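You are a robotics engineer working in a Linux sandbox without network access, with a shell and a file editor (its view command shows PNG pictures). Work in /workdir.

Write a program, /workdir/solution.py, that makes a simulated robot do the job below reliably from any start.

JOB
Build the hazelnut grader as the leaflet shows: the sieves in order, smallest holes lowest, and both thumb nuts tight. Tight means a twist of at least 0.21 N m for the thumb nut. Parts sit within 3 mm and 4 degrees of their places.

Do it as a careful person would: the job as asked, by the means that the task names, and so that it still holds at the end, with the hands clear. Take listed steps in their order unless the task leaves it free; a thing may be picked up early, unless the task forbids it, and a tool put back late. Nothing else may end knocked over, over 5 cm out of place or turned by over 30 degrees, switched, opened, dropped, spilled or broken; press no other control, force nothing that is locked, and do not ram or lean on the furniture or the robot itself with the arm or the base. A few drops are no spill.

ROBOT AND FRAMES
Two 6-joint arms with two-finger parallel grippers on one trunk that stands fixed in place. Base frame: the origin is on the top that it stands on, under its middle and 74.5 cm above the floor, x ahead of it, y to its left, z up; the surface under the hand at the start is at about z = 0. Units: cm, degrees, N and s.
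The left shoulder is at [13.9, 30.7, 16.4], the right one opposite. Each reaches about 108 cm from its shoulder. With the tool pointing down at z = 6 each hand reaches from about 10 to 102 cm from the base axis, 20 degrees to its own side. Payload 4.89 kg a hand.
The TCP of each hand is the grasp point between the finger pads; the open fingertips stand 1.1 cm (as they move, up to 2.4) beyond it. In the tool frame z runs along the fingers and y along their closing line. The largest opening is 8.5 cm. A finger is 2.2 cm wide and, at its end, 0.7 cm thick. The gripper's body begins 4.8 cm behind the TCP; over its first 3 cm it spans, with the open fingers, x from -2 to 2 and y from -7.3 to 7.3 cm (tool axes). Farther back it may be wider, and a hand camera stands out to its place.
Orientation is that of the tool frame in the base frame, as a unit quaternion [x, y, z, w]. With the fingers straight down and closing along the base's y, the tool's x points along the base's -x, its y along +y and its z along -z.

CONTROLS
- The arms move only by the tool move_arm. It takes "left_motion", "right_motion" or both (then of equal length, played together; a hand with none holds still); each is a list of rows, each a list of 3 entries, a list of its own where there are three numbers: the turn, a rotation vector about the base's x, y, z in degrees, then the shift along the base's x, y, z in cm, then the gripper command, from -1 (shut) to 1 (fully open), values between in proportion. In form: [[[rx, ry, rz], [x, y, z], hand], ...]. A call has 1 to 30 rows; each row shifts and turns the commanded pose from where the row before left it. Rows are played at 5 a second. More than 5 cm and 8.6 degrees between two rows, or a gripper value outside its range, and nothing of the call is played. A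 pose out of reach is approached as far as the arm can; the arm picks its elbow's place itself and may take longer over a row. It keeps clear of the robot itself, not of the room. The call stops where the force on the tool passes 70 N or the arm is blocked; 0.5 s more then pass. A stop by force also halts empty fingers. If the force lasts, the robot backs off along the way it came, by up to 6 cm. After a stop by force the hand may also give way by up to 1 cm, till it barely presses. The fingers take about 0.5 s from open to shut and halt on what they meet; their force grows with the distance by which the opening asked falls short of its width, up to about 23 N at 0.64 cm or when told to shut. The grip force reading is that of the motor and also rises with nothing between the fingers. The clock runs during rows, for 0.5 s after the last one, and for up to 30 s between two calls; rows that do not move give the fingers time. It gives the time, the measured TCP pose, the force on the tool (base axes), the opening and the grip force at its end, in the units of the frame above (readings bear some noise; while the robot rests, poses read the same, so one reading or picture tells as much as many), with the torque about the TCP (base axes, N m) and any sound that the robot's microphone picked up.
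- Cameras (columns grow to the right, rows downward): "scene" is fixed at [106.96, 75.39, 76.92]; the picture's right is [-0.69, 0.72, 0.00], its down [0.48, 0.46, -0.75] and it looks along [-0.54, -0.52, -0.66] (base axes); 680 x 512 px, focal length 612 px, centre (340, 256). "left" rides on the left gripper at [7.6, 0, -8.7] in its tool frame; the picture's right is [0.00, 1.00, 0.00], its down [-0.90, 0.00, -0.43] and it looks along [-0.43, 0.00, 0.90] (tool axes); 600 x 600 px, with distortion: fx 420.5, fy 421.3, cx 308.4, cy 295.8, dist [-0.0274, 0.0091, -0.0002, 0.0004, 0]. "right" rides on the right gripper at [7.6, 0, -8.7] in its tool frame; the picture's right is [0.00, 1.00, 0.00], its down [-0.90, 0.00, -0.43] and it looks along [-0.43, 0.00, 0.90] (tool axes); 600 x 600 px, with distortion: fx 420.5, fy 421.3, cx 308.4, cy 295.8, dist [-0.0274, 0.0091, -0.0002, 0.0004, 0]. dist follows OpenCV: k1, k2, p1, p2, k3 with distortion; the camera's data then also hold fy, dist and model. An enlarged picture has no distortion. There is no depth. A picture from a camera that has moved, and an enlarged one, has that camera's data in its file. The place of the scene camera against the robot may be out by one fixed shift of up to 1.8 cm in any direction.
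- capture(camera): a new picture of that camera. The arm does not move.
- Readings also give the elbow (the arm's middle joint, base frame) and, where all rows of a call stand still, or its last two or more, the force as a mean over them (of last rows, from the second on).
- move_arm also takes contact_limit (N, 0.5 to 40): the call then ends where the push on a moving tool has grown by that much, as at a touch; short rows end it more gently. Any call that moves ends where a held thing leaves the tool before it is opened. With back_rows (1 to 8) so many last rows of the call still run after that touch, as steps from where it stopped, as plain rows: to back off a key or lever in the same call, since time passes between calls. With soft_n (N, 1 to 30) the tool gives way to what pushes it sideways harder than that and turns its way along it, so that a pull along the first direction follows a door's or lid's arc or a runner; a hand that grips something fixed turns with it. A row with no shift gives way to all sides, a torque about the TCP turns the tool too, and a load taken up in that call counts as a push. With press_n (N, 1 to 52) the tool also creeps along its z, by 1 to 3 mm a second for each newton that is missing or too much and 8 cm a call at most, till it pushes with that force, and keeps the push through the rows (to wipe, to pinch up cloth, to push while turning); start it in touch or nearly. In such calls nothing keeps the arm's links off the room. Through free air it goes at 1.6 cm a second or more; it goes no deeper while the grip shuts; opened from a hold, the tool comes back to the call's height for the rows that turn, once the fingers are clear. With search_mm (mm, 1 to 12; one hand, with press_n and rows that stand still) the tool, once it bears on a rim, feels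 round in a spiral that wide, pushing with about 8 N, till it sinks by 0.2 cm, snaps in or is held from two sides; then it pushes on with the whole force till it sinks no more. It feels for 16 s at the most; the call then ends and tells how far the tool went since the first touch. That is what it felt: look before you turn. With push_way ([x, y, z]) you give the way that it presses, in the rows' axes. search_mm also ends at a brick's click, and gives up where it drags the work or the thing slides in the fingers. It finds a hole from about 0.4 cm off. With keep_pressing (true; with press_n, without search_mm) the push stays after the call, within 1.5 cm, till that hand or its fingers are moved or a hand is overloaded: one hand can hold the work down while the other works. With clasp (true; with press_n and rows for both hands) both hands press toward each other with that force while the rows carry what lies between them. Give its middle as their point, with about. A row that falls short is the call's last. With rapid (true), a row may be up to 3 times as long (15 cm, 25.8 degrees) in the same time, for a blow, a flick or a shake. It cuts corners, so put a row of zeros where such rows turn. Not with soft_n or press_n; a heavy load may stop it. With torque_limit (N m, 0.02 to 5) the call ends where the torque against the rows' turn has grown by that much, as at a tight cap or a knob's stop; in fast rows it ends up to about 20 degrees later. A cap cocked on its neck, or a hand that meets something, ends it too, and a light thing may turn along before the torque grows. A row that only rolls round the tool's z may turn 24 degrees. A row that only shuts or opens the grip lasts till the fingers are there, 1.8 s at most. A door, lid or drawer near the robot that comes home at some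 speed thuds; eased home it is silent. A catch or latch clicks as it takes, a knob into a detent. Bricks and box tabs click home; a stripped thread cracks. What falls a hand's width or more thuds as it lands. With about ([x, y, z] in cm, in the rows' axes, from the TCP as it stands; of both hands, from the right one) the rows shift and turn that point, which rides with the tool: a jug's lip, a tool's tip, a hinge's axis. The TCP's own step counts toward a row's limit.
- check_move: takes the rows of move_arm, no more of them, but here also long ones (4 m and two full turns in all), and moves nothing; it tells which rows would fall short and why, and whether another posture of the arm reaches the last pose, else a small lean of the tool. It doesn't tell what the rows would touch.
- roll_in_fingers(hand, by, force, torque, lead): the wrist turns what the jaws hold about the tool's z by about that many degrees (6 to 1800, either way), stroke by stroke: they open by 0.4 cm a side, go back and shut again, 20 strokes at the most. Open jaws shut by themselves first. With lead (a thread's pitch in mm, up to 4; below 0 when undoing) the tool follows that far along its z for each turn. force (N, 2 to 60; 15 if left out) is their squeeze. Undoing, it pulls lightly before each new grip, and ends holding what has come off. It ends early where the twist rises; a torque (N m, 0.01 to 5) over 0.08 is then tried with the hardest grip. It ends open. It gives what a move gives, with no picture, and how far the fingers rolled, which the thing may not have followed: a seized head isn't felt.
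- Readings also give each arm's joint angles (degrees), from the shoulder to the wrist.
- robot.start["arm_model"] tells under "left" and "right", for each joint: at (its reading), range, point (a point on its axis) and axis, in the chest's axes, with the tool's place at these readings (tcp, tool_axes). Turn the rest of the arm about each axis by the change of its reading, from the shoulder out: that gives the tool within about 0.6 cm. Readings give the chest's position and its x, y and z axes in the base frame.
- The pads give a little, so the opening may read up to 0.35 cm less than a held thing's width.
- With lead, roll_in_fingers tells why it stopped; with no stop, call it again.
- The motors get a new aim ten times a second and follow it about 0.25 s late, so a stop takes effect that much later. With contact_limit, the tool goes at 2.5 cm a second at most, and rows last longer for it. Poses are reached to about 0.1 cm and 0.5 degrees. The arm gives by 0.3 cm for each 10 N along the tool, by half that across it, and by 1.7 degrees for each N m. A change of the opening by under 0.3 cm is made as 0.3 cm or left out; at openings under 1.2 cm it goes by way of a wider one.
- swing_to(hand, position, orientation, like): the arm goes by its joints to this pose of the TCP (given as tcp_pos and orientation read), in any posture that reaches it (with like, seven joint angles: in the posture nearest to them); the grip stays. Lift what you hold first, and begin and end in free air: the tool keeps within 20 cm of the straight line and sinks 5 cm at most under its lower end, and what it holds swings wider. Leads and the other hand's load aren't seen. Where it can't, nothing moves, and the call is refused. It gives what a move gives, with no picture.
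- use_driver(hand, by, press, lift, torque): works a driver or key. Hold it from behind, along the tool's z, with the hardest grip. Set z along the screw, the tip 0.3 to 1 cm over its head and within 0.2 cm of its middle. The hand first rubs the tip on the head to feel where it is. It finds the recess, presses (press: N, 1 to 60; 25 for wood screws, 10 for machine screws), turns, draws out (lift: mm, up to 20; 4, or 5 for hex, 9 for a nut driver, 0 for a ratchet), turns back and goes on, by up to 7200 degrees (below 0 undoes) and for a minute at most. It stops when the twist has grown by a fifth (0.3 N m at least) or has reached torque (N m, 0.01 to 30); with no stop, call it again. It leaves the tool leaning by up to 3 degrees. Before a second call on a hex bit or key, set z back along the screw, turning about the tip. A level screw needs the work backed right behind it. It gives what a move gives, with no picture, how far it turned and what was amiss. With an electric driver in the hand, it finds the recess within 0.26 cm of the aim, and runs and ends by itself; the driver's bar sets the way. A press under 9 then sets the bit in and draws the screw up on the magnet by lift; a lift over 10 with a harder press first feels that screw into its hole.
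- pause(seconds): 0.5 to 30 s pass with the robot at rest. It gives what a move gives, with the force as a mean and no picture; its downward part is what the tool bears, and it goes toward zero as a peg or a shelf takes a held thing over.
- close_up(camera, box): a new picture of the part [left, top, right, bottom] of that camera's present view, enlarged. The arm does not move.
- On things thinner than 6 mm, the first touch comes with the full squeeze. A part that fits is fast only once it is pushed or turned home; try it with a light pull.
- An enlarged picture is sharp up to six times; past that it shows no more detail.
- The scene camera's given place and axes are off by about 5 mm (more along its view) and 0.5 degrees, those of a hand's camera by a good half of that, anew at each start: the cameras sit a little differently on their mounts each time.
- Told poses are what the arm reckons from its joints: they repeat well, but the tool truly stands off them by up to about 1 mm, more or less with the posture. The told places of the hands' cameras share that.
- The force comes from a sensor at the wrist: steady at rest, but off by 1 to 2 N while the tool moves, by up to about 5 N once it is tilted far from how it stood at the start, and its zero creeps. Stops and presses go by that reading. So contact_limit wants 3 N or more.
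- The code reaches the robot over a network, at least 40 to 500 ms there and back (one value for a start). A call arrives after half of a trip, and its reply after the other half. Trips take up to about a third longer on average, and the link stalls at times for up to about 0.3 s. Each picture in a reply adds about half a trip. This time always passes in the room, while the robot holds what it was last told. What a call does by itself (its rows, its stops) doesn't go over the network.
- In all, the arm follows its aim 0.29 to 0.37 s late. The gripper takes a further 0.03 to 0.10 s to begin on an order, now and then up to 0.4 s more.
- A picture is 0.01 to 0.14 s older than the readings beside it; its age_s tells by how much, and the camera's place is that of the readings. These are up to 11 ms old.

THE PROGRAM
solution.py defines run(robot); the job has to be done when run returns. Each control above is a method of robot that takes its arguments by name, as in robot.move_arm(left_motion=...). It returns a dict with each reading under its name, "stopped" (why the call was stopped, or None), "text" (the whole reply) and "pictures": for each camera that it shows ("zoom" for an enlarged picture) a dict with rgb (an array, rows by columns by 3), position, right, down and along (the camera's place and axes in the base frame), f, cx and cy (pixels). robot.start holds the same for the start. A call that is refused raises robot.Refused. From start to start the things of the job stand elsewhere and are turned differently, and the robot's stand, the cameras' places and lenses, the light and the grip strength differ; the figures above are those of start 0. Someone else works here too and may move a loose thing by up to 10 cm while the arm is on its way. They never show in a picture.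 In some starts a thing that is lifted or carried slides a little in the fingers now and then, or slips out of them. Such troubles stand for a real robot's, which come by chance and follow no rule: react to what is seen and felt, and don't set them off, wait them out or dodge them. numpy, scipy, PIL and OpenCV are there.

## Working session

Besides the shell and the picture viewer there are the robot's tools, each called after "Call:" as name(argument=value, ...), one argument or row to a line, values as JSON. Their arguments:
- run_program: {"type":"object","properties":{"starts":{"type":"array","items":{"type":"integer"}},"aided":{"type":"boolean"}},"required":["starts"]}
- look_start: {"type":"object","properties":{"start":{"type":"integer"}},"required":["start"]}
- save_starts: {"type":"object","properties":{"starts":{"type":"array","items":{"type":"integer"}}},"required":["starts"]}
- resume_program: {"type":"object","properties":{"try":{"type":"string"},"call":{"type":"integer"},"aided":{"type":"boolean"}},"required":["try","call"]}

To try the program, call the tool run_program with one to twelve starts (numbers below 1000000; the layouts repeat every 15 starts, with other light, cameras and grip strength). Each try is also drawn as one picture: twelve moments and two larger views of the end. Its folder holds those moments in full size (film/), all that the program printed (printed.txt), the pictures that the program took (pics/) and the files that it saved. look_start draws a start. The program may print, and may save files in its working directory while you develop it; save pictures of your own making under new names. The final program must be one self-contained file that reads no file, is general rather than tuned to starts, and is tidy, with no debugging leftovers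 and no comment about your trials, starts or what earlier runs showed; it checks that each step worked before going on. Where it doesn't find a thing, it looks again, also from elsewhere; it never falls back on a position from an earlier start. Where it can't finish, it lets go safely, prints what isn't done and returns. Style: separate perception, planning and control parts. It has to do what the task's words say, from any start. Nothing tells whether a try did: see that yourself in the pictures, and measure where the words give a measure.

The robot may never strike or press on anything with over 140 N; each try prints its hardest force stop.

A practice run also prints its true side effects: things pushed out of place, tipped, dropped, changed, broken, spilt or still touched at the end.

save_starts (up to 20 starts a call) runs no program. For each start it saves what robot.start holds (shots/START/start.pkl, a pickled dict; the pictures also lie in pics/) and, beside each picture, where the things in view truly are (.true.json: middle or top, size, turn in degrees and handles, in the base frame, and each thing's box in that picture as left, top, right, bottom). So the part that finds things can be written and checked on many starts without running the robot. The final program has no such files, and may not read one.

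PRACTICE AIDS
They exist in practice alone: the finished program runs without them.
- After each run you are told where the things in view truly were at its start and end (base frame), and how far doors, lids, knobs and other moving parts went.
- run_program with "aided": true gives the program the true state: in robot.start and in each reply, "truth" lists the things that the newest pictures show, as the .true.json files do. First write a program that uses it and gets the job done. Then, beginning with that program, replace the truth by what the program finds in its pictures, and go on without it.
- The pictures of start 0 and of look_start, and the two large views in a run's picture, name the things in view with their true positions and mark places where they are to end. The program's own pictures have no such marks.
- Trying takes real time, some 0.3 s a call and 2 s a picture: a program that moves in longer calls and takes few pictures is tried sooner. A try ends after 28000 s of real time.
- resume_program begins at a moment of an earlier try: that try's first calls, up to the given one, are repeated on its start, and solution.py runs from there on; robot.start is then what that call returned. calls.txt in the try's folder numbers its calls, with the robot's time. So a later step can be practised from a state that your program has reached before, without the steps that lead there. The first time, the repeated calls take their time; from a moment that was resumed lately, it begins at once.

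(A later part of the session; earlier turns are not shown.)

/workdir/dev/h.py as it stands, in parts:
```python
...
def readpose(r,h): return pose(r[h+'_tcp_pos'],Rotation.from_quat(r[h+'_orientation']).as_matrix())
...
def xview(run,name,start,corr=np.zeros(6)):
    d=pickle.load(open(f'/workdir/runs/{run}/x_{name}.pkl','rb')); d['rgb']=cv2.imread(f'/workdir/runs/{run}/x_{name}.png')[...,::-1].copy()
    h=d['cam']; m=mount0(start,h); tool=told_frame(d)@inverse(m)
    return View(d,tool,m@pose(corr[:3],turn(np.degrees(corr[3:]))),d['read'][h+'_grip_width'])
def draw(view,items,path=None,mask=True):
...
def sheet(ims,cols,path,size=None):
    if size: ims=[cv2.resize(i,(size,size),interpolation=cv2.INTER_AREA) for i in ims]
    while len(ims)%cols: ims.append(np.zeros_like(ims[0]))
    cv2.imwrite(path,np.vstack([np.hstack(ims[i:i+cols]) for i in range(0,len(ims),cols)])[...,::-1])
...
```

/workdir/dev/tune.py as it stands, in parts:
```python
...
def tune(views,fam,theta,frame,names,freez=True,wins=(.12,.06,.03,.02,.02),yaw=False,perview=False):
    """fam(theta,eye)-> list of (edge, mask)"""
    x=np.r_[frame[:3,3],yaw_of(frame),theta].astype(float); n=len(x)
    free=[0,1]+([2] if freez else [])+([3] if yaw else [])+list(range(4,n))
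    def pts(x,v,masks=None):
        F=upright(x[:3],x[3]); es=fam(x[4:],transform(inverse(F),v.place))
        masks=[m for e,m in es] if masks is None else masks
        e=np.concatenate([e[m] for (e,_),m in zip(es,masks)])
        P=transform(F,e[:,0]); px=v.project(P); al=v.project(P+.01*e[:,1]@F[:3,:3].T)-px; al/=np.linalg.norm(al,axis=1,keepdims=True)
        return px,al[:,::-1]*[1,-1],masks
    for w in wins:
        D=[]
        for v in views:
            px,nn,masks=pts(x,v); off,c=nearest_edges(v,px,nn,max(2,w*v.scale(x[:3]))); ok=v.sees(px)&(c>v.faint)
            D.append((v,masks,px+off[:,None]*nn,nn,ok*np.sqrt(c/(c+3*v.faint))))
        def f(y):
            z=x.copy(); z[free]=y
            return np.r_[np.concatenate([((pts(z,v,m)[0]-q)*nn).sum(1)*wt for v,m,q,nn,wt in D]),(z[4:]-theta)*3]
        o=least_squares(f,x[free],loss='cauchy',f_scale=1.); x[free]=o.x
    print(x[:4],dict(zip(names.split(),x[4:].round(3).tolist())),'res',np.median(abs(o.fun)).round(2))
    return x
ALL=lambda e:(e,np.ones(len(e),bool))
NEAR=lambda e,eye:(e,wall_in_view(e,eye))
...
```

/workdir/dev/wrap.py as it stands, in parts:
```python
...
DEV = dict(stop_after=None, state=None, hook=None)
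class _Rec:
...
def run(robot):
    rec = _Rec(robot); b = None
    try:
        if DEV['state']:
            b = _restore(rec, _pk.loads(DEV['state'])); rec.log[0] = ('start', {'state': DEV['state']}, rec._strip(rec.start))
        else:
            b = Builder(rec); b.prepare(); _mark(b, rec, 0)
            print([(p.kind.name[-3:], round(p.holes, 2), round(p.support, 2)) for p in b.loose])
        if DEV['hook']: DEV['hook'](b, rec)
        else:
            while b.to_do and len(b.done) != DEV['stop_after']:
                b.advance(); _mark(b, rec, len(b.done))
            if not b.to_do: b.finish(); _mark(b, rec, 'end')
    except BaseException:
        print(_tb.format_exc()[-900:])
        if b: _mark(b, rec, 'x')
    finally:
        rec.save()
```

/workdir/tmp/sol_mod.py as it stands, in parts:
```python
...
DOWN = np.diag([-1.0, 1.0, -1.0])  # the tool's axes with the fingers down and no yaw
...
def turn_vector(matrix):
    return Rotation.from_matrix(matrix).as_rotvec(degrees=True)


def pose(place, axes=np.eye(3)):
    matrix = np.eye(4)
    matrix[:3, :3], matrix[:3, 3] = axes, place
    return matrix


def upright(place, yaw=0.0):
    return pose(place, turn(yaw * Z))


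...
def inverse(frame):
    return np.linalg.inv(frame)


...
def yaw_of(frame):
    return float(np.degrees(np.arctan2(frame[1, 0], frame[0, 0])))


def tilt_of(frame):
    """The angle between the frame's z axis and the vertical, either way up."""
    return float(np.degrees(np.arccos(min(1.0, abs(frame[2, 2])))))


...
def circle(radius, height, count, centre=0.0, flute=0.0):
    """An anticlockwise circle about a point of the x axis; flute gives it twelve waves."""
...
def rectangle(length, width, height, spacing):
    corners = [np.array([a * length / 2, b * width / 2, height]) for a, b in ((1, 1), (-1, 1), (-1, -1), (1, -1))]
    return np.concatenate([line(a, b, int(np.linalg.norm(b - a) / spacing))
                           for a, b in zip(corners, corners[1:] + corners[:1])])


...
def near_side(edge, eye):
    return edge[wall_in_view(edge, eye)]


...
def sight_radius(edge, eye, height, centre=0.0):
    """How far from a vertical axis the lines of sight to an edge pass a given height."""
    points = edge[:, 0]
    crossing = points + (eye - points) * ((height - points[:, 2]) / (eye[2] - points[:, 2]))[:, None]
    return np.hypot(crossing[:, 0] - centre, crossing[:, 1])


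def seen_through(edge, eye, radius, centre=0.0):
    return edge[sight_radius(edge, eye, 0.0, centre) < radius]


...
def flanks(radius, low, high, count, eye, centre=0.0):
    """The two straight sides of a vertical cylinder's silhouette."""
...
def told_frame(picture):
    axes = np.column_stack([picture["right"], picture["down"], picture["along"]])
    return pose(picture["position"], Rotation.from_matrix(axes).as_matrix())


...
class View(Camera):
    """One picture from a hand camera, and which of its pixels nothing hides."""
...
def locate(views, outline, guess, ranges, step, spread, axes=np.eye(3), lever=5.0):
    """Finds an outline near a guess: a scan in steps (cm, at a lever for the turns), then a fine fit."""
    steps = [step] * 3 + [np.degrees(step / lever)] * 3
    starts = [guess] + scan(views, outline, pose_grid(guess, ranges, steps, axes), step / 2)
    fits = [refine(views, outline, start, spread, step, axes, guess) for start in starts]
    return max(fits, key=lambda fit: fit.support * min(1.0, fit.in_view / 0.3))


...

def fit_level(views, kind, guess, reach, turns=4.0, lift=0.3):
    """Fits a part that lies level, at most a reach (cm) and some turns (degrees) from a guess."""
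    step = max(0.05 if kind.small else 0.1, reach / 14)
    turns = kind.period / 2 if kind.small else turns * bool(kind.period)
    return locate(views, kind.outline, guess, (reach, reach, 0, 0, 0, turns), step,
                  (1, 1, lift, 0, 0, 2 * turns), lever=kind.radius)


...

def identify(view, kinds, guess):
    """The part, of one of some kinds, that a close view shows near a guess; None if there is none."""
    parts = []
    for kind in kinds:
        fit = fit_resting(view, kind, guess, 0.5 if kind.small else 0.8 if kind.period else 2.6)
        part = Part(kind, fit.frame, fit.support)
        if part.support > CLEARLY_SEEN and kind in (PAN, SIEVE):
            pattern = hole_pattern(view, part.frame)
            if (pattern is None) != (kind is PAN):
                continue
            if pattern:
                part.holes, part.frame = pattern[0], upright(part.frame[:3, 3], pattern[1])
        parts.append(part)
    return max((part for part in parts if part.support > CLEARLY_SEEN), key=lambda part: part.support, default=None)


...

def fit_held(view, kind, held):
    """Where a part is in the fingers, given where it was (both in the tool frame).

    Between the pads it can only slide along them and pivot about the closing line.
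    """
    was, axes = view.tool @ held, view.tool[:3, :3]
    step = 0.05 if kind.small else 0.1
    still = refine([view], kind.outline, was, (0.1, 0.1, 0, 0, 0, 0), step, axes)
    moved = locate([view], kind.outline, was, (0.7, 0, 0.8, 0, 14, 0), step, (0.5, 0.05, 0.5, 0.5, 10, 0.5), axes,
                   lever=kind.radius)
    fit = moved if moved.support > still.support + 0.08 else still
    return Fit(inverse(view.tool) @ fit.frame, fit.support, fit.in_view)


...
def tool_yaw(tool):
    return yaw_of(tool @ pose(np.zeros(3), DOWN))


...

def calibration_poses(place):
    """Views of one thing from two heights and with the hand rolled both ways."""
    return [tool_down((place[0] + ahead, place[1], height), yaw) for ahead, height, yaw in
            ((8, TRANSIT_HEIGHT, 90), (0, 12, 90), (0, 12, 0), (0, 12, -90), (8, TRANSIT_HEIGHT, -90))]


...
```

Call:
run_program(
  starts=[0],
  aided=true,
)

```text
start 0: the program ran to its end; ended at 497 s after 224 calls; force stops 0; side effects: gr lid is still touched; picture: runs/007_start0/film.png
truly, at the start (base frame, cm): sieve stand middle [45.9, 15.5, 13.0], turned 90.0 degrees; catch pan middle [60.4, -4.4, 2.3], turned 92.0 degrees; sieve middle [38.4, -5.2, 2.3], turned 92.0 degrees; sieve middle [50.9, 33.5, 2.3], turned 90.0 degrees; sieve middle [61.2, -26.4, 2.3], turned 92.0 degrees; sieve middle [37.9, 47.0, 2.3], turned 90.0 degrees; sieve middle [39.2, -27.2, 2.3], turned 92.0 degrees; sieve middle [49.8, -15.8, 2.3], turned 92.0 degrees; sieve middle [50.9, 47.0, 2.3], turned 90.0 degrees; sieve lid middle [37.9, 33.5, 2.2], turned 90.0 degrees; clamp bar middle [42.9, 58.0, 1.3], turned -180.0 degrees; rubber buffer middle [56.4, 58.0, 1.4], turned 90.0 degrees; washer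 middle [62.9, 46.5, 1.7], turned 90.0 degrees; rubber buffer middle [62.4, 58.0, 1.4], turned 90.0 degrees; washer middle [62.9, 51.0, 1.7], turned 90.0 degrees; thumb nut middle [61.9, 31.5, 1.5], turned 90.0 degrees
truly, at the end (base frame, cm): sieve stand middle [45.9, 15.5, 13.0], turned 90.0 degrees; catch pan middle [45.9, 15.5, 3.1], turned 14.0 degrees; sieve middle [45.8, 15.4, 5.3], turned 93.0 degrees; sieve middle [45.8, 15.5, 7.5], turned 89.0 degrees; sieve middle [45.8, 15.4, 9.7], turned 89.0 degrees; sieve middle [45.7, 15.5, 11.9], turned 89.0 degrees; sieve middle [45.7, 15.4, 14.1], turned 90.0 degrees; sieve middle [45.8, 15.6, 16.6], turned 91.0 degrees; sieve middle [45.8, 15.4, 18.8], turned 90.0 degrees; sieve lid middle [50.7, 15.6, 31.1], turned 90.0 degrees; clamp bar middle [42.9, 58.0, 1.3], turned -180.0 degrees; rubber buffer middle [56.4, 58.0, 1.4], turned 90.0 degrees; washer middle [62.9, 46.5, 1.7], turned 90.0 degrees; rubber buffer middle [62.4, 58.0, 1.4], turned 90.0 degrees; washer middle [62.9, 51.0, 1.7], turned 90.0 degrees; thumb nut middle [61.9, 31.5, 1.5], turned 90.0 degrees
== 0 call 40 t 87.8
[('lid', 0.0, 0.92), ('eve', 0.95, 0.67), ('pan', 0.0, 0.59), ('eve', 1.17, 1.0), ('eve', 1.45, 0.9), ('eve', 1.26, 0.94), ('eve', 0.87, 0.94), ('eve', 1.37, 0.96), ('eve', 1.07, 0.84)]
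   height over seat -0.28 [ 1.9 -3.  -0.9]
   placed [-0.07 -0.   -0.18] 0.9 0.69
== 1 call 59 t 128.2
   height over seat -0.24 [ 0.1  0.  -0.6]
   placed [-0.07 -0.09 -0.32] 0.2 0.87
== 2 call 79 t 173.0
   height over seat -0.17 [-0.6 -0.7 -0.5]
   placed [ 0.1   0.05 -0.43] 0.2 0.9
== 3 call 100 t 219.9
   height over seat -0.16 [-0.1  0.1 -1. ]
   placed [-0.12 -0.07 -0.47] 0.1 0.87
== 4 call 119 t 263.7
   height over seat -0.32 [-0.1 -0.5 -0.5]
   placed [-0.05  0.03 -0.62] 0.3 0.87
== 5 call 138 t 305.8
Setback: the sieve is no longer where it was.
   height over seat -0.23 [ 0.1 -0.4 -1. ]
   placed [ 0.01 -0.09 -0.69] 0.1 0.92
== 6 call 173 t 388.9
   height over seat -0.21 [ 0.1 -0.4  1.4]
   placed [ 0.05  0.31 -0.29] 2.9 0.43
== 7 call 192 t 429.0
   height over seat -0.23 [ 0.2 -1.2  1.4]
   placed [-0.09 -0.16 -0.56] 4.5 0.78
== 8 call 212 t 471.9
Setback: the top of the stack can't be made out.
Traceback (most recent call last):
  File "solution.py", line 1249, in run
    b.advance(); _mark(b, rec, len(b.done))
    ~~~~~~~~~^^
  File "solution.py", line 1196, in advance
    self.retry(lambda: self.install(self.to_do[0]))
    ~~~~~~~~~~^^^^^^^^^^^^^^^^^^^^^^^^^^^^^^^^^^^^^
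  File "solution.py", line 1178, in retry
    return action()
  File "solution.py", line 1196, in <lambda>
    self.retry(lambda: self.install(self.to_do[0]))
                       ~~~~~~~~~~~~^^^^^^^^^^^^^^^
  File "solution.py", line 1166, in install
    seat = self.find_nest(arm, step, seat)
  File "solution.py", line 1069, in find_nest
    raise Setback("the top of the stack can't be made out")
<run_path>.Setback: the top of the stack can't be made out

== x call 224 t 496.6
```

```bash
cd /workdir && cat > dev/replay.py <<'E'
# replay.py run [first last]: replays a recorded try through the current code; lists and draws the fits made in a range of calls
import sys,pickle,glob,time,os
import numpy as np, cv2
os.chdir('/workdir/tmp'); sys.path.insert(0,'/workdir/dev')
import h as H
S=H.S
exec(open('/workdir/dev/wrap.py').read(),S.__dict__)
def unpack(rep):
    d=dict(rep); d['pictures']={k:{**v,'rgb':cv2.imdecode(v['rgb'],1)} if v['rgb'].ndim<3 else v for k,v in rep['pictures'].items()}; return d
def load(run): return pickle.load(open(glob.glob(f'/workdir/runs/{int(run):03d}_*')[0]+'/rec.pkl','rb'))
def state(run,name): return pickle.load(open(glob.glob(f'/workdir/runs/{int(run):03d}_*')[0]+f'/state_{name}.pkl','rb'))
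def getview(run,i,name=0,log=None):
    log=log or load(run); st=state(run,name); nm,k,rep=log[i]; side=k['camera']; pic=list(unpack(rep)['pictures'].values())[0]
    w=next(r[side+'_grip_width'] for _,_,r in log[i::-1] if side+'_grip_width' in r)
    return S.View(pic,S.told_frame(pic)@S.inverse(st['arms'][side][0]),st['arms'][side][1],w)
def truth(log,i,*names): return [(t['name'],t['centre'],t['yaw'],t['tilt'],t['foot_top_z']) for t in log[i][2].get('truth',[]) if any(n in t['name'] for n in names)]
if __name__=='__main__':
    log=load(sys.argv[1]); a,b=int(sys.argv[2]),int(sys.argv[3])
    for i in range(a,min(b+1,len(log))):
        nm,k,r=log[i]; side=k.get('camera') or k.get('hand') or ('left' if 'left_motion' in k else 'right')
        if 't' in r and side+'_tcp_pos' in r:
            T=H.readpose(r,side)
            print(i,nm[:5],side[0],r['t'],r[side+'_tcp_pos'],'yaw %.1f tilt %.1f'%(S.tool_yaw(T),S.tilt_of(T)),'w',r[side+'_grip_width'],'F',r[side+'_wrist_force'],'T',r[side+'_torque'],(r['stopped'] or '')[:60],*([truth(log,i,*sys.argv[4:])] if sys.argv[4:] else []))
        else: print(i,nm,side[0],k.get('box',''),*([truth(log,i,*sys.argv[4:])] if sys.argv[4:] else []))
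E
python dev/replay.py 7 138 173; ls runs/007_start0/pics | grep png | tr '\n' ' ' | cut -c1-1500
```

```text
138 close_up l [75, 139, 326, 390]
139 move_ l 310.3 [41.96, 56.03, 37.96] yaw -0.1 tilt 0.3 w 2.21 F [-0.4, -1.0, 0.1] T [0.15, -0.09, 0.01] 
140 move_ r 315.1 [44.39, -27.57, 13.24] yaw -87.7 tilt 0.4 w 2.21 F [0.3, -0.3, 0.0] T [0.05, 0.01, 0.0] 
141 close_up r [80, 136, 324, 380]
142 move_ r 318.2 [44.39, -27.59, 32.97] yaw -87.7 tilt 0.4 w 2.21 F [0.2, -0.1, -1.1] T [0.01, 0.02, -0.01] 
143 move_ l 320.0 [41.96, 56.02, 37.95] yaw -0.1 tilt 0.3 w 8.52 F [-0.5, -1.2, 0.1] T [0.17, -0.11, 0.02] 
144 move_ l 323.4 [43.91, 15.0, 37.96] yaw 0.0 tilt 0.4 w 8.52 F [0.1, -0.8, -0.1] T [0.12, 0.0, 0.02] 
145 close_up l [0, 0, 600, 600]
146 close_up l [421, 36, 571, 186]
147 move_ l 330.3 [44.03, 46.0, 38.02] yaw 0.0 tilt 0.5 w 8.52 F [0.1, -0.8, 0.3] T [0.11, -0.02, 0.0] 
148 close_up l [0, 0, 600, 600]
149 close_up l [252, 177, 382, 307]
150 move_ r 336.9 [44.39, -27.59, 32.96] yaw -87.7 tilt 0.4 w 8.52 F [0.0, -0.2, -0.9] T [0.03, 0.0, -0.01] 
151 move_ r 341.1 [44.0, -15.89, 38.06] yaw -0.1 tilt 0.3 w 8.52 F [0.4, -0.3, -0.7] T [0.04, 0.05, 0.01] 
152 close_up r [0, 0, 600, 600]
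153 close_up r [113, 55, 263, 205]
154 close_up r [240, 171, 369, 300]
155 move_ r 350.5 [43.99, -15.89, 38.06] yaw -0.1 tilt 0.2 w 2.16 F [0.4, -0.3, -0.4] T [0.04, 0.04, 0.01] 
156 move_ r 355.5 [44.17, -27.06, 13.71] yaw -88.2 tilt 0.1 w 2.16 F [0.3, 0.2, -0.4] T [-0.02, 0.03, 0.03] 
157 close_up r [78, 140, 321, 383]
158 move_ r 358.0 [44.09, -27.05, 8.08] yaw -88.2 tilt 0.2 w 2.16 F [0.5, -0.2, -0.1] T [0.03, 0.08, 0.01] 
159 move_ r 360.0 [44.17, -27.01, 6.77] yaw -88.2 tilt 0.2 w 2.16 F [0.2, -0.5, -0.1] T [0.07, 0.03, 0.02] 
160 move_ r 362.4 [44.08, -27.05, 4.71] yaw -88.2 tilt 0.1 w 2.16 F [0.7, -0.3, -0.7] T [0.05, 0.1, 0.01] 
161 move_ r 364.0 [44.08, -27.05, 4.71] yaw -88.2 tilt 0.0 w 0.41 F [1.0, -0.1, -0.2] T [0.02, 0.13, 0.0] 
162 move_ r 366.2 [44.04, -27.03, 6.68] yaw -88.2 tilt 0.1 w 0.41 F [0.3, -0.6, -1.7] T [0.09, 0.0, -0.01] 
163 close_up r [0, 179, 359, 539]
164 move_ r 373.6 [45.75, 10.54, 32.93] yaw -90.6 tilt 0.4 w 0.41 F [0.6, -0.4, -1.6] T [0.05, 0.05, 0.01] 
165 capture r 
166 move_ r 377.9 [50.69, 15.58, 19.52] yaw -90.6 tilt 0.4 w 0.41 F [-0.1, -0.4, -1.1] T [0.05, -0.05, 0.03] 
167 close_up r [0, 182, 359, 541]
168 move_ r 380.5 [50.62, 15.52, 18.78] yaw -90.6 tilt 0.4 w 0.41 F [0.2, 0.3, -1.2] T [-0.05, 0.0, 0.01] 
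169 move_ r 382.3 [50.62, 15.54, 18.19] yaw -90.6 tilt 0.4 w 0.41 F [0.5, -0.2, -0.7] T [0.04, 0.04, 0.02] 
170 move_ r 384.9 [50.63, 15.53, 17.05] yaw -90.6 tilt 0.4 w 0.41 F [0.1, -0.4, -1.0] T [0.01, 0.01, 0.03] 
171 move_ r 386.6 [50.62, 15.53, 17.04] yaw -90.6 tilt 0.4 w 2.21 F [0.5, -0.2, -0.7] T [0.02, 0.06, 0.02] 
172 move_ r 388.9 [50.61, 15.55, 26.0] yaw -90.6 tilt 0.4 w 2.21 F [0.5, -0.2, -0.7] T [0.03, 0.07, 0.0] 
173 close_up r [81, 144, 325, 388]
000_left.png 000_right.png 000_scene.png 006_left.png 009_zoom.png 010_zoom.png 011_zoom.png 012_zoom.png 015_zoom.png 016_zoom.png 018_zoom.png 021_zoom.png 022_zoom.png 023_zoom.png 024_zoom.png 026_zoom.png 029_zoom.png 031_zoom.png 034_zoom.png 036_zoom.png 039_zoom.png 041_zoom.png 044_zoom.png 046_zoom.png 049_zoom.png 051_zoom.png 055_zoom.png 063_zoom.png 066_right.png 068_zoom.png 076_zoom.png 081_zoom.png 088_zoom.png 091_right.png 093_zoom.png 100_zoom.png 107_zoom.png 114_zoom.png 116_left.png 118_zoom.png 125_zoom.png 129_zoom.png 136_zoom.png 138_right.png 141_zoom.png 147_zoom.png 151_zoom.png 158_zoom.png 160_left.png 162_zoom.png 169_zoom.png 172_zoom.png 177_zoom.png 178_zoom.png 180_zoom.png 181_zoom.png 185_zoom.png 186_zoom.png 187_zoom.png 191_zoom.png 197_zoom.png 199_right.png 202_zoom.png 208_zoom.png 211_zoom.png 218_zoom.png 220_right.png 222_zoom.png 229_zoom.png 233_zoom.png 240_zoom.png 242_left.png 244_zoom.png 251_zoom.png 255_zoom.png 261_zoom.png 264_left.png 
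```

View /workdir/runs/007_start0/film.png

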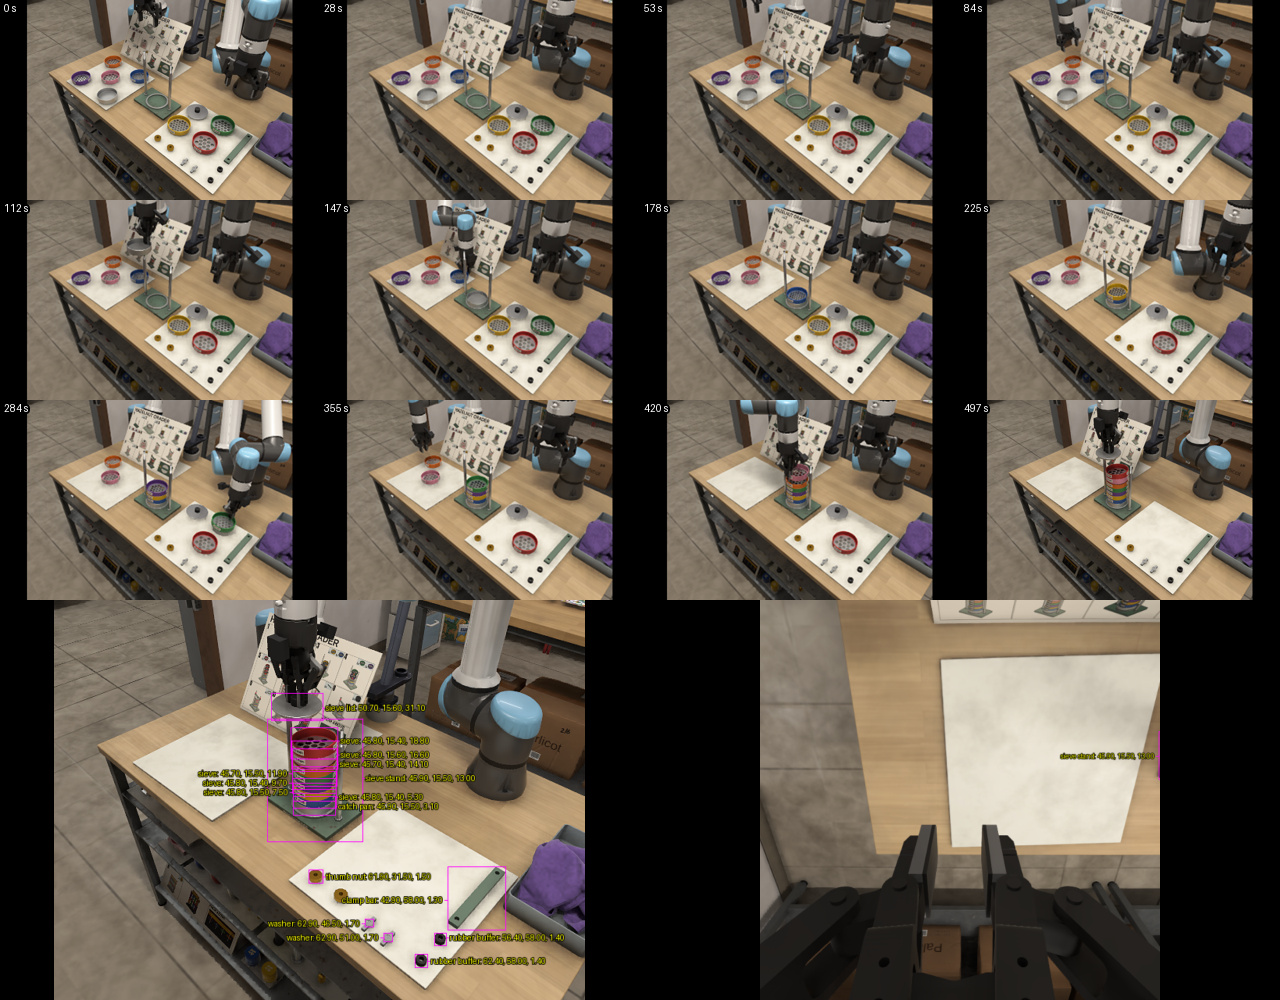

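```bash
cd /workdir && cat > dev/fits.py <<'E'
# fits.py run [show calls...]: replays a try through the current code, listing the top-level fits
from replay import *
run=sys.argv[1]; show=[int(a) for a in sys.argv[2:] if a.isdigit()]; quiet='q' in sys.argv
log=load(run)
class Fake:
    Refused=RuntimeError
    def __init__(s): s.i=0; s.start=unpack(log[0][2])
    def __getattr__(s,name):
        def f(**k):
            s.i+=1
            if s.i>=len(log) or (show and quiet and s.i>max(show)+1): raise KeyboardInterrupt
            assert log[s.i][0]==name,(s.i,name,log[s.i][0]); return unpack(log[s.i][2])
        return f
fake=Fake(); depth=[0]; ims={}
def spy(name,outl):
    fn=getattr(S,name)
    def g(*a,**k):
        depth[0]+=1; t=time.time()
        try: r=fn(*a,**k)
        finally: depth[0]-=1
        if depth[0]==0 and r is not None:
            views=a[0] if isinstance(a[0],list) else [a[0]]; fr=views[0].tool@r.frame if name=='fit_held' else r.frame
            o=outl(a,r); nm=getattr(a[1],'name',getattr(getattr(r,'kind',0),'name',getattr(o,'__name__','')))
            extra=' d '+str((r.frame[:3,3]-a[2][:3,3]).round(2))
            if not quiet or fake.i in show: print(fake.i,name[:8],nm[:9],r.frame[:3,3].round(2),'y%.1f t%.1f s%.2f v%.2f'%(S.yaw_of(fr),S.tilt_of(fr),r.support,getattr(r,'in_view',1)),extra,'%.1fs'%(time.time()-t))
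            if fake.i in show:
                for v in views: ims.setdefault((fake.i,id(v)),(v,[]))[1].append((o,fr))
        return r
    setattr(S,name,g)
spy('locate',lambda a,r:a[1]); spy('fit_level',lambda a,r:a[1].outline); spy('fit_held',lambda a,r:a[1].outline); spy('identify',lambda a,r:r.kind.outline)
lp=S.likely_parts
def lp2(v,k):
    depth[0]+=1; t=time.time(); r=lp(v,k); depth[0]-=1
    if r and not quiet: print(fake.i,'likely',k.name,[(*f.frame[:2,3].round().astype(int).tolist(),round(f.support,2)) for f in r],'%.1fs'%(time.time()-t))
    if fake.i in show: ims.setdefault((fake.i,id(v)),(v,[]))[1].extend((k.outline,f.frame) for f in r)
    return r
S.likely_parts=lp2
cc=S.camera_correction
def cc2(*a):
    r=cc(*a); print('calibration',r[0][:3,3],S.turn_vector(r[0][:3,:3]),round(r[1],2)); return r
S.camera_correction=cc2
S.DEV['state']=log[0][1].get('state'); S._Rec.save=lambda s:0; S._mark=lambda b,r,n:quiet or print('==',n)
S._tb=type('T',(),{'format_exc':staticmethod(lambda:repr(sys.exc_info()[1]))})
if quiet: S.print=lambda *a:0
S.run(fake)
if ims: H.sheet([H.draw(v,it) for v,it in ims.values()],min(4,len(ims)),'/workdir/tmp/m.png',480 if len(ims)>3 else None)
E
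python dev/fits.py 7 10 11 48 52 54 59 141 192 | grep -v "height over\|placed\|==" | cut -c1-170 | head -75
```

```text
5 fit_leve stand [46.03 15.29 -0.16] y90.2 t0.0 s0.77 v1.00  d [ 0.38  0.03 -0.16] 0.4s
7 likely sieve [(46, 16, 0.44), (39, -5, 0.74), (51, 33, 0.49), (50, -16, 0.59), (38, 32, 0.38), (60, -5, 0.51)] 1.2s
7 likely catch pan [(45, 15, 0.53), (39, -5, 0.68), (51, 33, 0.4), (50, -16, 0.65), (38, 32, 0.58), (60, -4, 0.46)] 1.1s
7 likely lid [(39, -6, 0.5), (46, 15, 0.36), (52, 34, 0.53), (38, 33, 0.76), (50, -17, 0.58), (50, 46, 0.47), (60, -4, 0.4)] 1.5s
8 identify lid [37.99 33.44  2.8 ] y0.0 t0.0 s0.92 v1.00  d [ 0.04  0.2  -0.64] 0.8s
9 identify sieve [51.   33.29  3.31] y-29.7 t0.0 s0.67 v1.00  d [-0.5  -0.57 -0.21] 2.9s
10 identify catch pan [60.81 -4.82  3.1 ] y0.0 t0.0 s0.59 v1.00  d [ 0.33 -0.28 -0.68] 1.7s
12 likely sieve [(51, 47, 0.65), (51, 33, 0.69), (38, 47, 0.9), (38, 34, 0.44)] 1.4s
13 identify sieve [37.93 46.65  3.52] y30.0 t0.0 s1.00 v1.00  d [ 0.    0.   -0.13] 3.0s
14 identify sieve [50.97 46.67  3.35] y30.0 t0.0 s0.90 v1.00  d [ 0.09  0.   -0.32] 3.0s
16 likely sieve [(39, -6, 0.8), (40, -28, 0.84), (50, -16, 0.8), (61, -27, 0.71), (60, -5, 0.52)] 1.4s
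17 identify sieve [ 39.53 -27.69   3.28] y-28.0 t0.0 s0.94 v1.00  d [-0.01 -0.06 -0.2 ] 2.9s
18 identify sieve [38.83 -5.69  3.09] y-28.0 t0.0 s0.94 v1.00  d [-0.02  0.07 -0.34] 2.9s
19 identify sieve [ 50.19 -16.34   3.18] y-28.1 t0.0 s0.96 v1.00  d [ 0.04 -0.02 -0.32] 3.0s
20 identify sieve [ 61.64 -27.05   3.1 ] y-28.1 t0.0 s0.84 v1.00  d [ 0.31 -0.19 -0.54] 3.1s
22 fit_leve sieve [38.1  47.18  3.44] y30.0 t0.0 s0.93 v1.00  d [ 0.17  0.53 -0.08] 0.1s
24 fit_leve sieve [38.09 47.31  3.44] y30.0 t0.0 s0.92 v1.00  d [ 0.16  0.66 -0.07] 0.1s
26 fit_leve sieve [38.09 46.83  3.48] y30.0 t0.0 s0.83 v1.00  d [ 0.15  0.18 -0.03] 0.1s
28 fit_leve sieve [37.68 46.84  3.49] y30.0 t0.0 s0.90 v1.00  d [-0.26  0.19 -0.03] 0.1s
30 fit_leve sieve [37.47 46.83  3.57] y30.0 t0.0 s0.93 v1.00  d [-0.46  0.17  0.06] 0.1s
calibration [ 0.172 -0.145 -0.27 ] [-0.105  0.117  0.422] 1.79
32 fit_leve sieve [ 39.63 -26.94   3.14] y-28.0 t0.0 s0.96 v1.00  d [ 0.1   0.75 -0.14] 0.1s
34 fit_leve sieve [ 39.58 -26.97   3.18] y-28.0 t0.0 s0.89 v1.00  d [ 0.05  0.72 -0.1 ] 0.1s
36 fit_leve sieve [ 39.55 -27.53   3.19] y-28.0 t0.0 s0.94 v1.00  d [ 0.02  0.16 -0.1 ] 0.2s
38 fit_leve sieve [ 38.98 -27.47   3.21] y-28.0 t0.0 s0.95 v1.00  d [-0.56  0.22 -0.07] 0.2s
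40 fit_leve sieve [ 38.87 -27.55   3.24] y-28.0 t0.0 s0.98 v1.00  d [-0.66  0.14 -0.05] 0.1s
calibration [ 0.258  0.023 -0.552] [0.118 0.139 0.21 ] 0.61
[('lid', 0.0, 0.92), ('eve', 0.95, 0.67), ('pan', 0.0, 0.59), ('eve', 1.17, 1.0), ('eve', 1.45, 0.9), ('eve', 1.26, 0.94), ('eve', 0.87, 0.94), ('eve', 1.37, 0.96), ('eve
43 fit_leve catch pan [60.6  -4.47  3.22] y0.0 t0.0 s0.55 v0.91  d [-0.21  0.35  0.12] 0.1s
49 fit_held catch pan [-0.21  4.87  0.69] y-0.0 t1.3 s0.67 v0.43  d [-0.26 -0.01 -0.29] 1.0s
51 fit_leve stand [46.04 15.46  0.01] y89.5 t0.0 s0.88 v0.75  d [0.01 0.17 0.01] 0.3s
53 fit_held catch pan [-0.21  4.87  0.69] y-74.8 t0.2 s0.65 v0.43  d [ 0. -0.  0.] 0.8s
59 locate pan_outli [45.97 15.45  4.52] y-74.8 t0.9 s0.69 v0.91  d [-0.07 -0.   -0.18] 0.2s
63 fit_leve sieve [38.52 -5.06  3.23] y-28.0 t0.0 s0.45 v0.89  d [-0.31  0.63  0.14] 0.1s
69 fit_held sieve [-0.11 -4.88  0.67] y-28.1 t0.1 s0.70 v0.41  d [-0.1  -0.   -0.38] 0.6s
71 fit_leve stand [45.98 15.43  0.01] y89.6 t0.0 s0.82 v0.70  d [-0.06 -0.03  0.01] 0.3s
71 fit_leve catch pan [45.95 15.46  4.68] y89.6 t0.0 s0.88 v1.00  d [-0.03  0.03 -0.02] 0.1s
73 fit_held sieve [-0.12 -4.88  0.67] y-30.3 t0.4 s0.66 v0.41  d [-0.  0. -0.] 0.5s
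79 locate sieve_out [45.91 15.33  6.68] y-30.5 t0.2 s0.87 v0.92  d [-0.07 -0.09 -0.32] 0.2s
84 fit_leve sieve [50.88 33.59  3.63] y-29.7 t0.0 s0.81 v0.93  d [-0.13  0.3   0.32] 0.1s
90 fit_held sieve [-0.03  4.84  1.01] y-29.8 t0.1 s0.64 v0.47  d [-0.04 -0.04 -0.  ] 0.5s
92 fit_leve stand [45.82 15.62  0.  ] y89.6 t0.0 s0.67 v0.69  d [-0.16  0.19  0.  ] 0.4s
92 fit_leve sieve [45.71 15.47  6.96] y89.6 t0.0 s0.99 v1.00  d [-0.11 -0.15 -0.04] 0.1s
94 fit_held sieve [-0.06  4.85  1.05] y-30.3 t0.3 s0.61 v0.47  d [-0.02  0.01  0.04] 0.6s
100 locate sieve_out [45.85 15.57  8.87] y-30.4 t0.2 s0.90 v0.94  d [ 0.1   0.05 -0.43] 0.2s
103 fit_leve sieve [ 61.3  -26.54   3.26] y-28.1 t0.0 s0.47 v0.94  d [-0.34  0.51  0.16] 0.1s
109 fit_held sieve [-0.13  4.88  0.68] y-28.2 t0.5 s0.67 v0.44  d [-0.1  -0.   -0.32] 0.6s
111 fit_leve stand [46.04 15.44  0.01] y89.6 t0.0 s0.82 v0.70  d [ 0.22 -0.18  0.01] 0.4s
111 fit_leve sieve [46.01 15.43  9.23] y89.6 t0.0 s0.80 v1.00  d [-0.04 -0.02 -0.07] 0.1s
113 fit_held sieve [-0.13  4.88  0.68] y-30.5 t0.3 s0.63 v0.43  d [ 0.  0. -0.] 0.6s
119 locate sieve_out [45.92 15.38 11.13] y-30.4 t0.1 s0.87 v0.92  d [-0.12 -0.07 -0.47] 0.2s
122 fit_leve sieve [37.85 47.02  3.65] y30.0 t0.0 s0.82 v0.92  d [-0.08  0.37  0.14] 0.1s
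128 fit_held sieve [-0.01 -4.78  1.05] y29.9 t0.2 s0.66 v0.46  d [ 0.02  0.1  -0.  ] 0.5s
130 fit_leve stand [45.82 15.6  -0.  ] y89.6 t0.0 s0.79 v0.67  d [-0.23  0.16 -0.  ] 0.3s
130 fit_leve sieve [45.68 15.4  11.59] y89.6 t0.0 s0.54 v1.00  d [-0.14 -0.21 -0.01] 0.1s
132 fit_held sieve [ 0.01 -4.77  1.05] y29.5 t0.4 s0.63 v0.47  d [ 0.02  0.02 -0.  ] 0.6s
138 locate sieve_out [45.67 15.48 13.28] y29.6 t0.3 s0.87 v0.94  d [-0.05  0.03 -0.62] 0.2s
141 fit_leve sieve [ 39.23 -27.46   3.24] y-28.0 t0.0 s0.33 v0.94  d [-0.3   0.23 -0.05] 0.1s
Setback: the sieve is no longer where it was.
145 likely sieve [(38, 33, 0.48), (49, -15, 0.53)] 1.2s
145 likely lid [(38, 34, 0.85), (50, -17, 0.55), (51, 46, 0.4)] 1.5s
146 identify lid [37.94 33.86  3.04] y0.0 t0.0 s0.88 v1.00  d [ 0.04  0.13 -0.41] 0.8s
148 likely sieve [(51, 47, 0.65), (38, 34, 0.49)] 1.2s
149 identify sieve [50.83 46.99  3.56] y29.9 t0.0 s0.92 v1.00  d [ 0.03 -0.   -0.16] 2.8s
152 likely sieve [(50, -16, 0.81), (39, -27, 0.83)] 1.2s
153 identify sieve [ 39.19 -27.26   3.69] y-28.1 t0.0 s0.96 v1.00  d [-0.01  0.01  0.02] 2.8s
154 identify sieve [ 49.89 -15.93   3.6 ] y-28.0 t0.0 s0.96 v1.00  d [-0.01 -0.01 -0.03] 2.9s
157 fit_leve sieve [ 39.24 -27.19   3.72] y-28.1 t0.0 s0.87 v0.93  d [0.05 0.07 0.03] 0.1s
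163 fit_held sieve [-0.11 -4.87  1.08] y-28.2 t0.4 s0.74 v0.46  d [-0.12  0.01  0.09] 0.7s
165 fit_leve stand [46.03 15.46  0.01] y89.6 t0.0 s0.81 v0.72  d [ 0.21 -0.15  0.01] 0.3s
165 fit_leve sieve [45.72 15.49 13.88] y89.6 t0.0 s0.52 v1.00  d [-0.31  0.03 -0.02] 0.1s
167 fit_held sieve [-0.1  -4.85  1.08] y-30.7 t0.1 s0.68 v0.46  d [0.01 0.03 0.  ] 0.6s
173 locate sieve_out [45.8  15.39 15.51] y-30.4 t0.1 s0.92 v0.92  d [ 0.01 -0.09 -0.69] 0.2s
176 fit_leve sieve [ 49.86 -15.82   3.68] y-28.0 t0.0 s0.85 v0.93  d [-0.03  0.11  0.09] 0.2s
182 fit_held sieve [-0.11 -4.88  1.09] y-28.1 t0.5 s0.69 v0.47  d [-0.17  0.    0.11] 0.5s
```

View /workdir/tmp/m.png

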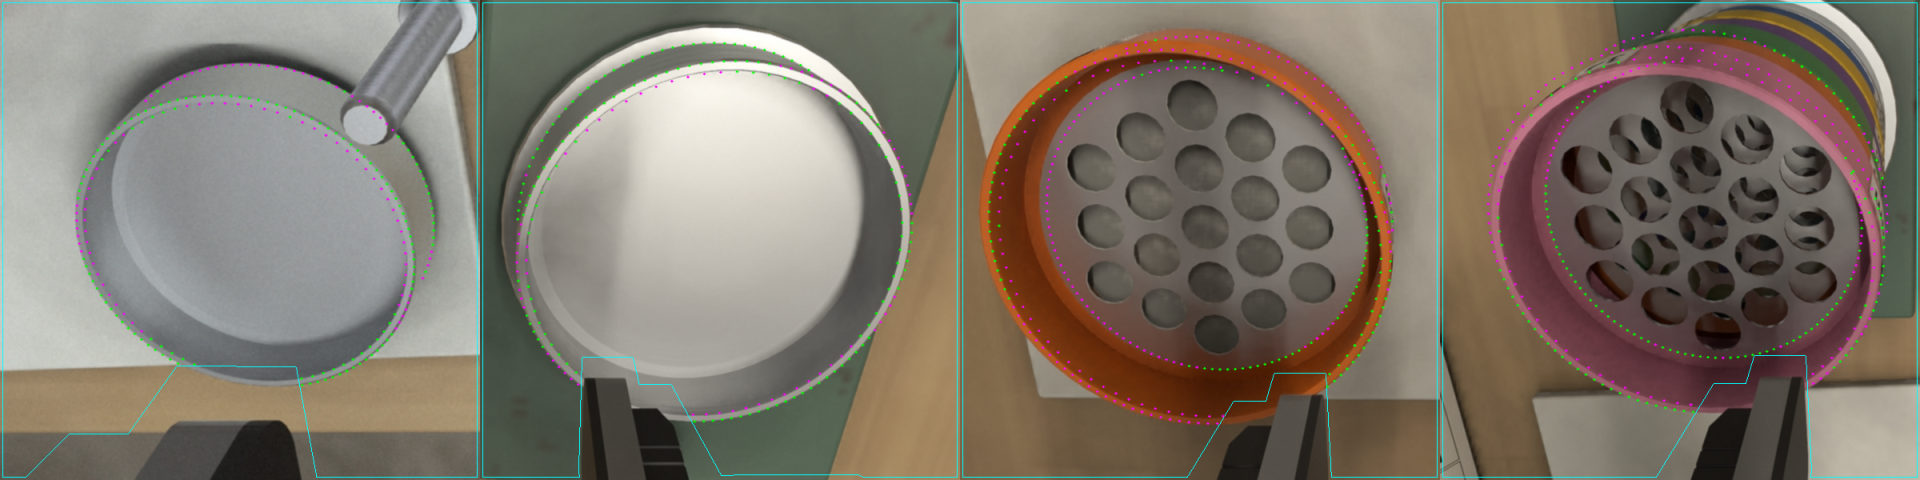

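```bash
cd /workdir && sed -i 's/off,c=nearest_edges(v,px,nn,max/off,c,_=nearest_edges(v,px,nn,max/' dev/tune.py && cat > dev/t7.py <<'E'
from replay import *
from tune import *
log=load(7); V=lambda *i:[getview(7,k,log=log) for k in i]
print(truth(log,223,'sieve','pan')[:12])
def sv(t,e):
    pl=circle(t[3],-t[4],120)
    return [ALL(circle(t[0],0,120)),ALL(circle(t[1],0,120)),NEAR(circle(t[0],-t[2],120),e),(pl,sight_radius(pl,e,0.)<4.6)]
for calls,p in (((22,24,26,28,30,122),(37.87,47.02,3.7)),((32,34,36,38,40,157),(39.24,-27.19,3.7))):
    tune(V(*calls),sv,[5,4.76,2.2,4.32,1.83],upright(p),'R r wall rp zp',wins=(.15,.08,.04,.03))
def st(t,e):
    return [ALL(rectangle(t[0],t[1],t[2],.4)),ALL(circle(t[3],t[5],90)),ALL(circle(t[4],t[5],90))]+[ALL(flanks(t[6],3,21.9,30,e,c*t[7])) for c in(-1,1)]+[ALL(circle(.3,t[8],12,c*t[7])) for c in(-1,1)]
corr=np.load('/workdir/tmp/corr5.npy'); X_=lambda s:[xview('006_start5',n,5,corr) for n in s.split()]
tune(X_('stand0 stand1 stand2 ring0 ring1 ring2'),st,[19.85,12.65,1.7,5.42,4.7,2.35,.65,7.8,26.1],upright((45.85,15.56,0),90),'L W z ro ri zr pr off tip',freez=False,yaw=True,wins=(.25,.15,.08,.05))
ims=[]
for i in (53,163,167,172+1):
    v=V(i)[0]; ims.append(np.clip(v.image,0,255).astype(np.uint8))
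sheet(ims,4,'/workdir/tmp/m.png',480)
E
python dev/t7.py
```

```text
[('sieve stand', [45.9, 15.5, 13.0], 90.0, 0, [0.0, 26.1]), ('catch pan', [45.9, 15.5, 3.1], 14.0, 0, [1.6, 4.5]), ('sieve', [45.8, 15.4, 5.3], 93.0, 0, [3.8, 6.7]), ('sieve', [45.8, 15.5, 7.5], 89.0, 0, [6.0, 8.9]), ('sieve', [45.8, 15.4, 9.7], 89.0, 0, [8.2, 11.1]), ('sieve', [45.7, 15.5, 11.9], 89.0, 0, [10.4, 13.3]), ('sieve', [45.7, 15.4, 14.1], 90.0, 0, [12.6, 15.5]), ('sieve', [45.8, 15.6, 16.6], 91.0, 6, [14.5, 18.7]), ('sieve', [45.8, 15.4, 18.8], 90.0, 6, [16.7, 20.9]), ('sieve lid', [50.7, 15.6, 31.1], 90.0, 1, [29.6, 32.5])]
[37.856 47.053  3.746  0.   ] {'R': 4.971, 'r': 4.744, 'wall': 2.179, 'rp': 4.309, 'zp': 1.871} res 0.45
[ 39.267 -27.22    3.721   0.   ] {'R': 4.991, 'r': 4.756, 'wall': 2.248, 'rp': 4.318, 'zp': 1.873} res 0.45Traceback (most recent call last):
  File "/workdir/dev/t7.py", line 13, in <module>
    tune(X_('stand0 stand1 stand2 ring0 ring1 ring2'),st,[19.85,12.65,1.7,5.42,4.7,2.35,.65,7.8,26.1],upright((45.85,15.56,0),90),'L W z ro ri zr pr off tip',freez=False,yaw=True,wins=(.25,.15,.08,.05))
    ~~~~^^^^^^^^^^^^^^^^^^^^^^^^^^^^^^^^^^^^^^^^^^^^^^^^^^^^^^^^^^^^^^^^^^^^^^^^^^^^^^^^^^^^^^^^^^^^^^^^^^^^^^^^^^^^^^^^^^^^^^^^^^^^^^^^^^^^^^^^^^^^^^^^^^^^^^^^^^^^^^^^^^^^^^^^^^^^^^^^^^^^^^^^^^^^^^^^^^
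  File "/workdir/dev/tune.py", line 20, in tune
    o=least_squares(f,x[free],loss='cauchy',f_scale=1.); x[free]=o.x
    return func(*args, **kwargs)
    result = trf(vector_fun.fun, vector_fun.jac, x0, f0, J0, lb, ub, ftol, xtol,
                 gtol, max_nfev, x_scale, loss_function, tr_solver,
                 tr_options.copy(), verbose, callback=callback_wrapped)
    return trf_no_bounds(
        fun, jac, x0, f0, J0, ftol, xtol, gtol, max_nfev, x_scale,
        loss_function, tr_solver, tr_options, verbose, callback=callback)
    f_new = fun(x_new)
    self._update_fun()
    ~~~~~~~~~~~~~~~~^^
    self.f = self.fun_wrapped(xp_copy(self.x))
             ~~~~~~~~~~~~~~~~^^^^^^^^^^^^^^^^^
    return np.atleast_1d(self.fun(x))
                         ~~~~~~~~^^^
    return self.f(x, *self.args, **self.kwargs)
           ~~~~~~^^^^^^^^^^^^^^^^^^^^^^^^^^^^^^
  File "/workdir/dev/tune.py", line 19, in f
    return np.r_[np.concatenate([((pts(z,v,m)[0]-q)*nn).sum(1)*wt for v,m,q,nn,wt in D]),(z[4:]-theta)*3]
                                   ~~~^^^^^^^
  File "/workdir/dev/tune.py", line 9, in pts
    e=np.concatenate([e[m] for (e,_),m in zip(es,masks)])
                      ~^^^
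IndexError: boolean index did not match indexed array along axis 0; size of axis is 162 but size of corresponding boolean axis is 160
```

View /workdir/tmp/m.png

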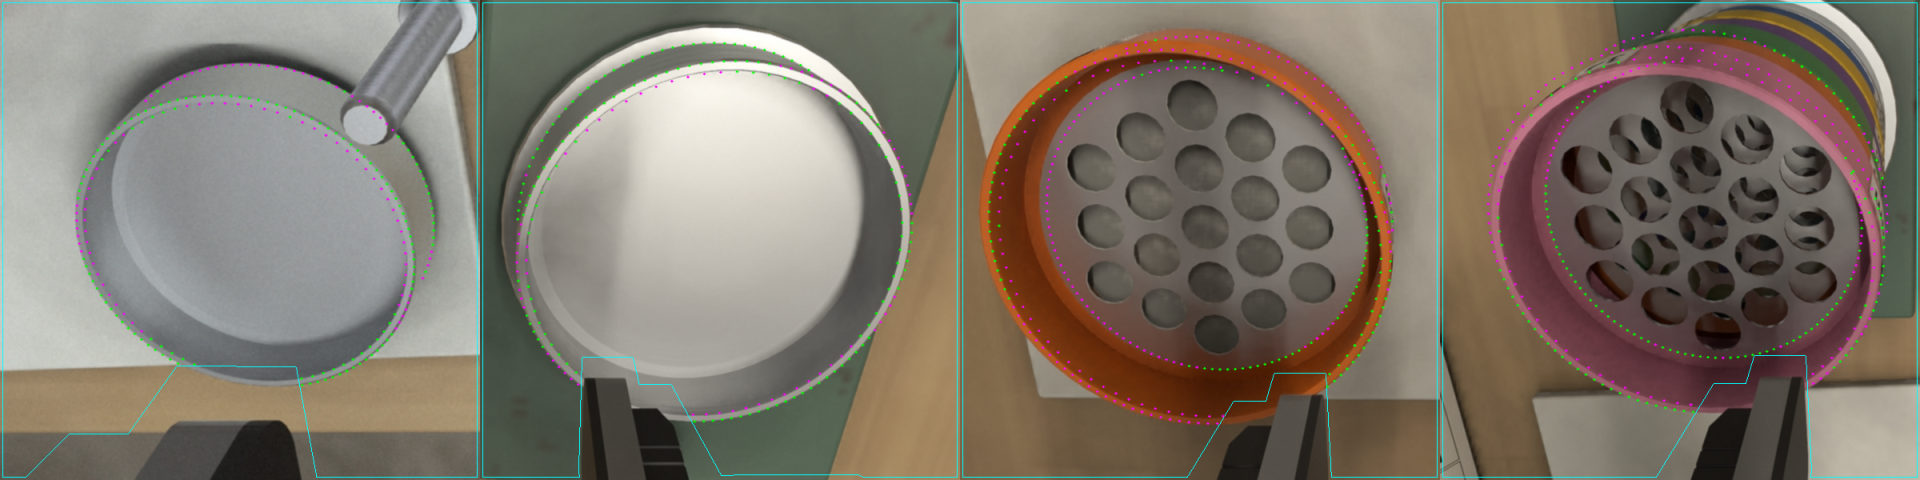

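```bash
cd /workdir && python - <<'E'
p='dev/t7.py'; s=open(p).read()
s=s.replace("print(truth(log,223,'sieve','pan')[:12])\n","").replace("for calls,p in (((22","for calls,p in 0*(((22")
s=s.replace("ALL(rectangle(t[0],t[1],t[2],.4))","ALL(rectangle(20,12,0,.4)*[[t[0]/20,t[1]/12,1],[1,1,1]]+[[0,0,t[2]],[0,0,0]])")
s=s.replace("ims=[]","""tune(V(5,51),st,[19.85,12.65,1.7,5.42,4.7,2.35,.65,7.8,26.1],upright((46.04,15.46,0),89.6),'L W z ro ri zr pr off tip',freez=False,yaw=True,wins=(.25,.15,.08,.05)) if 0 else 0
ims=[]""").replace("""    v=V(i)[0]; ims.append(np.clip(v.image,0,255).astype(np.uint8))""","""    pass
def so(e): return [circle(4.985,0,120),circle(4.75,0,120),near_side(circle(4.985,-2.2,120),e),seen_through(circle(4.315,-1.87,120),e,4.7)]
for i,y in ((163,-4.88),(167,-4.88),(182,-4.88),(90,4.85),(128,-4.8),(132,-4.8)):
    v=V(i)[0]; g=v.tool@pose((0,y,1),DOWN); f=locate([v],so,g,(.3,.1,.3,0,0,0),.1,(.5,.5,.5,3,5,0),v.tool[:3,:3]); h=inverse(v.tool)@f.frame
    print(i,h[:3,3],turn_vector(h[:3,:3]@DOWN),f.support)
    if i in(163,90,128): ims.append(draw(v,[(so,f.frame)]))""").replace("sheet(ims,4,'/workdir/tmp/m.png',480)","sheet(ims,3,'/workdir/tmp/m.png')")
open(p,'w').write(s)
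E
python dev/t7.py 2>&1 | tail -12
```

```text
[45.812 15.56   0.    89.956] {'L': 20.014, 'W': 12.685, 'z': 1.563, 'ro': 5.423, 'ri': 4.697, 'zr': 2.439, 'pr': 0.628, 'off': 7.769, 'tip': 26.23} res 0.14
163 [-0.065 -4.793  0.944] [-0.136  0.083  0.   ] 0.754601226993865
167 [-0.066 -4.797  0.969] [-0.374  0.061  0.001] 0.7439024390243902
182 [-0.062 -4.793  0.934] [-0.099  0.013  0.   ] 0.7361963190184049
90 [-0.022  4.829  0.968] [ 0.119 -0.066  0.   ] 0.7469879518072289
128 [ 0.026 -4.753  0.98 ] [-0.13   0.214  0.   ] 0.7668711656441718
132 [ 0.026 -4.761  0.994] [-0.255  0.192 -0.   ] 0.7716049382716049
```

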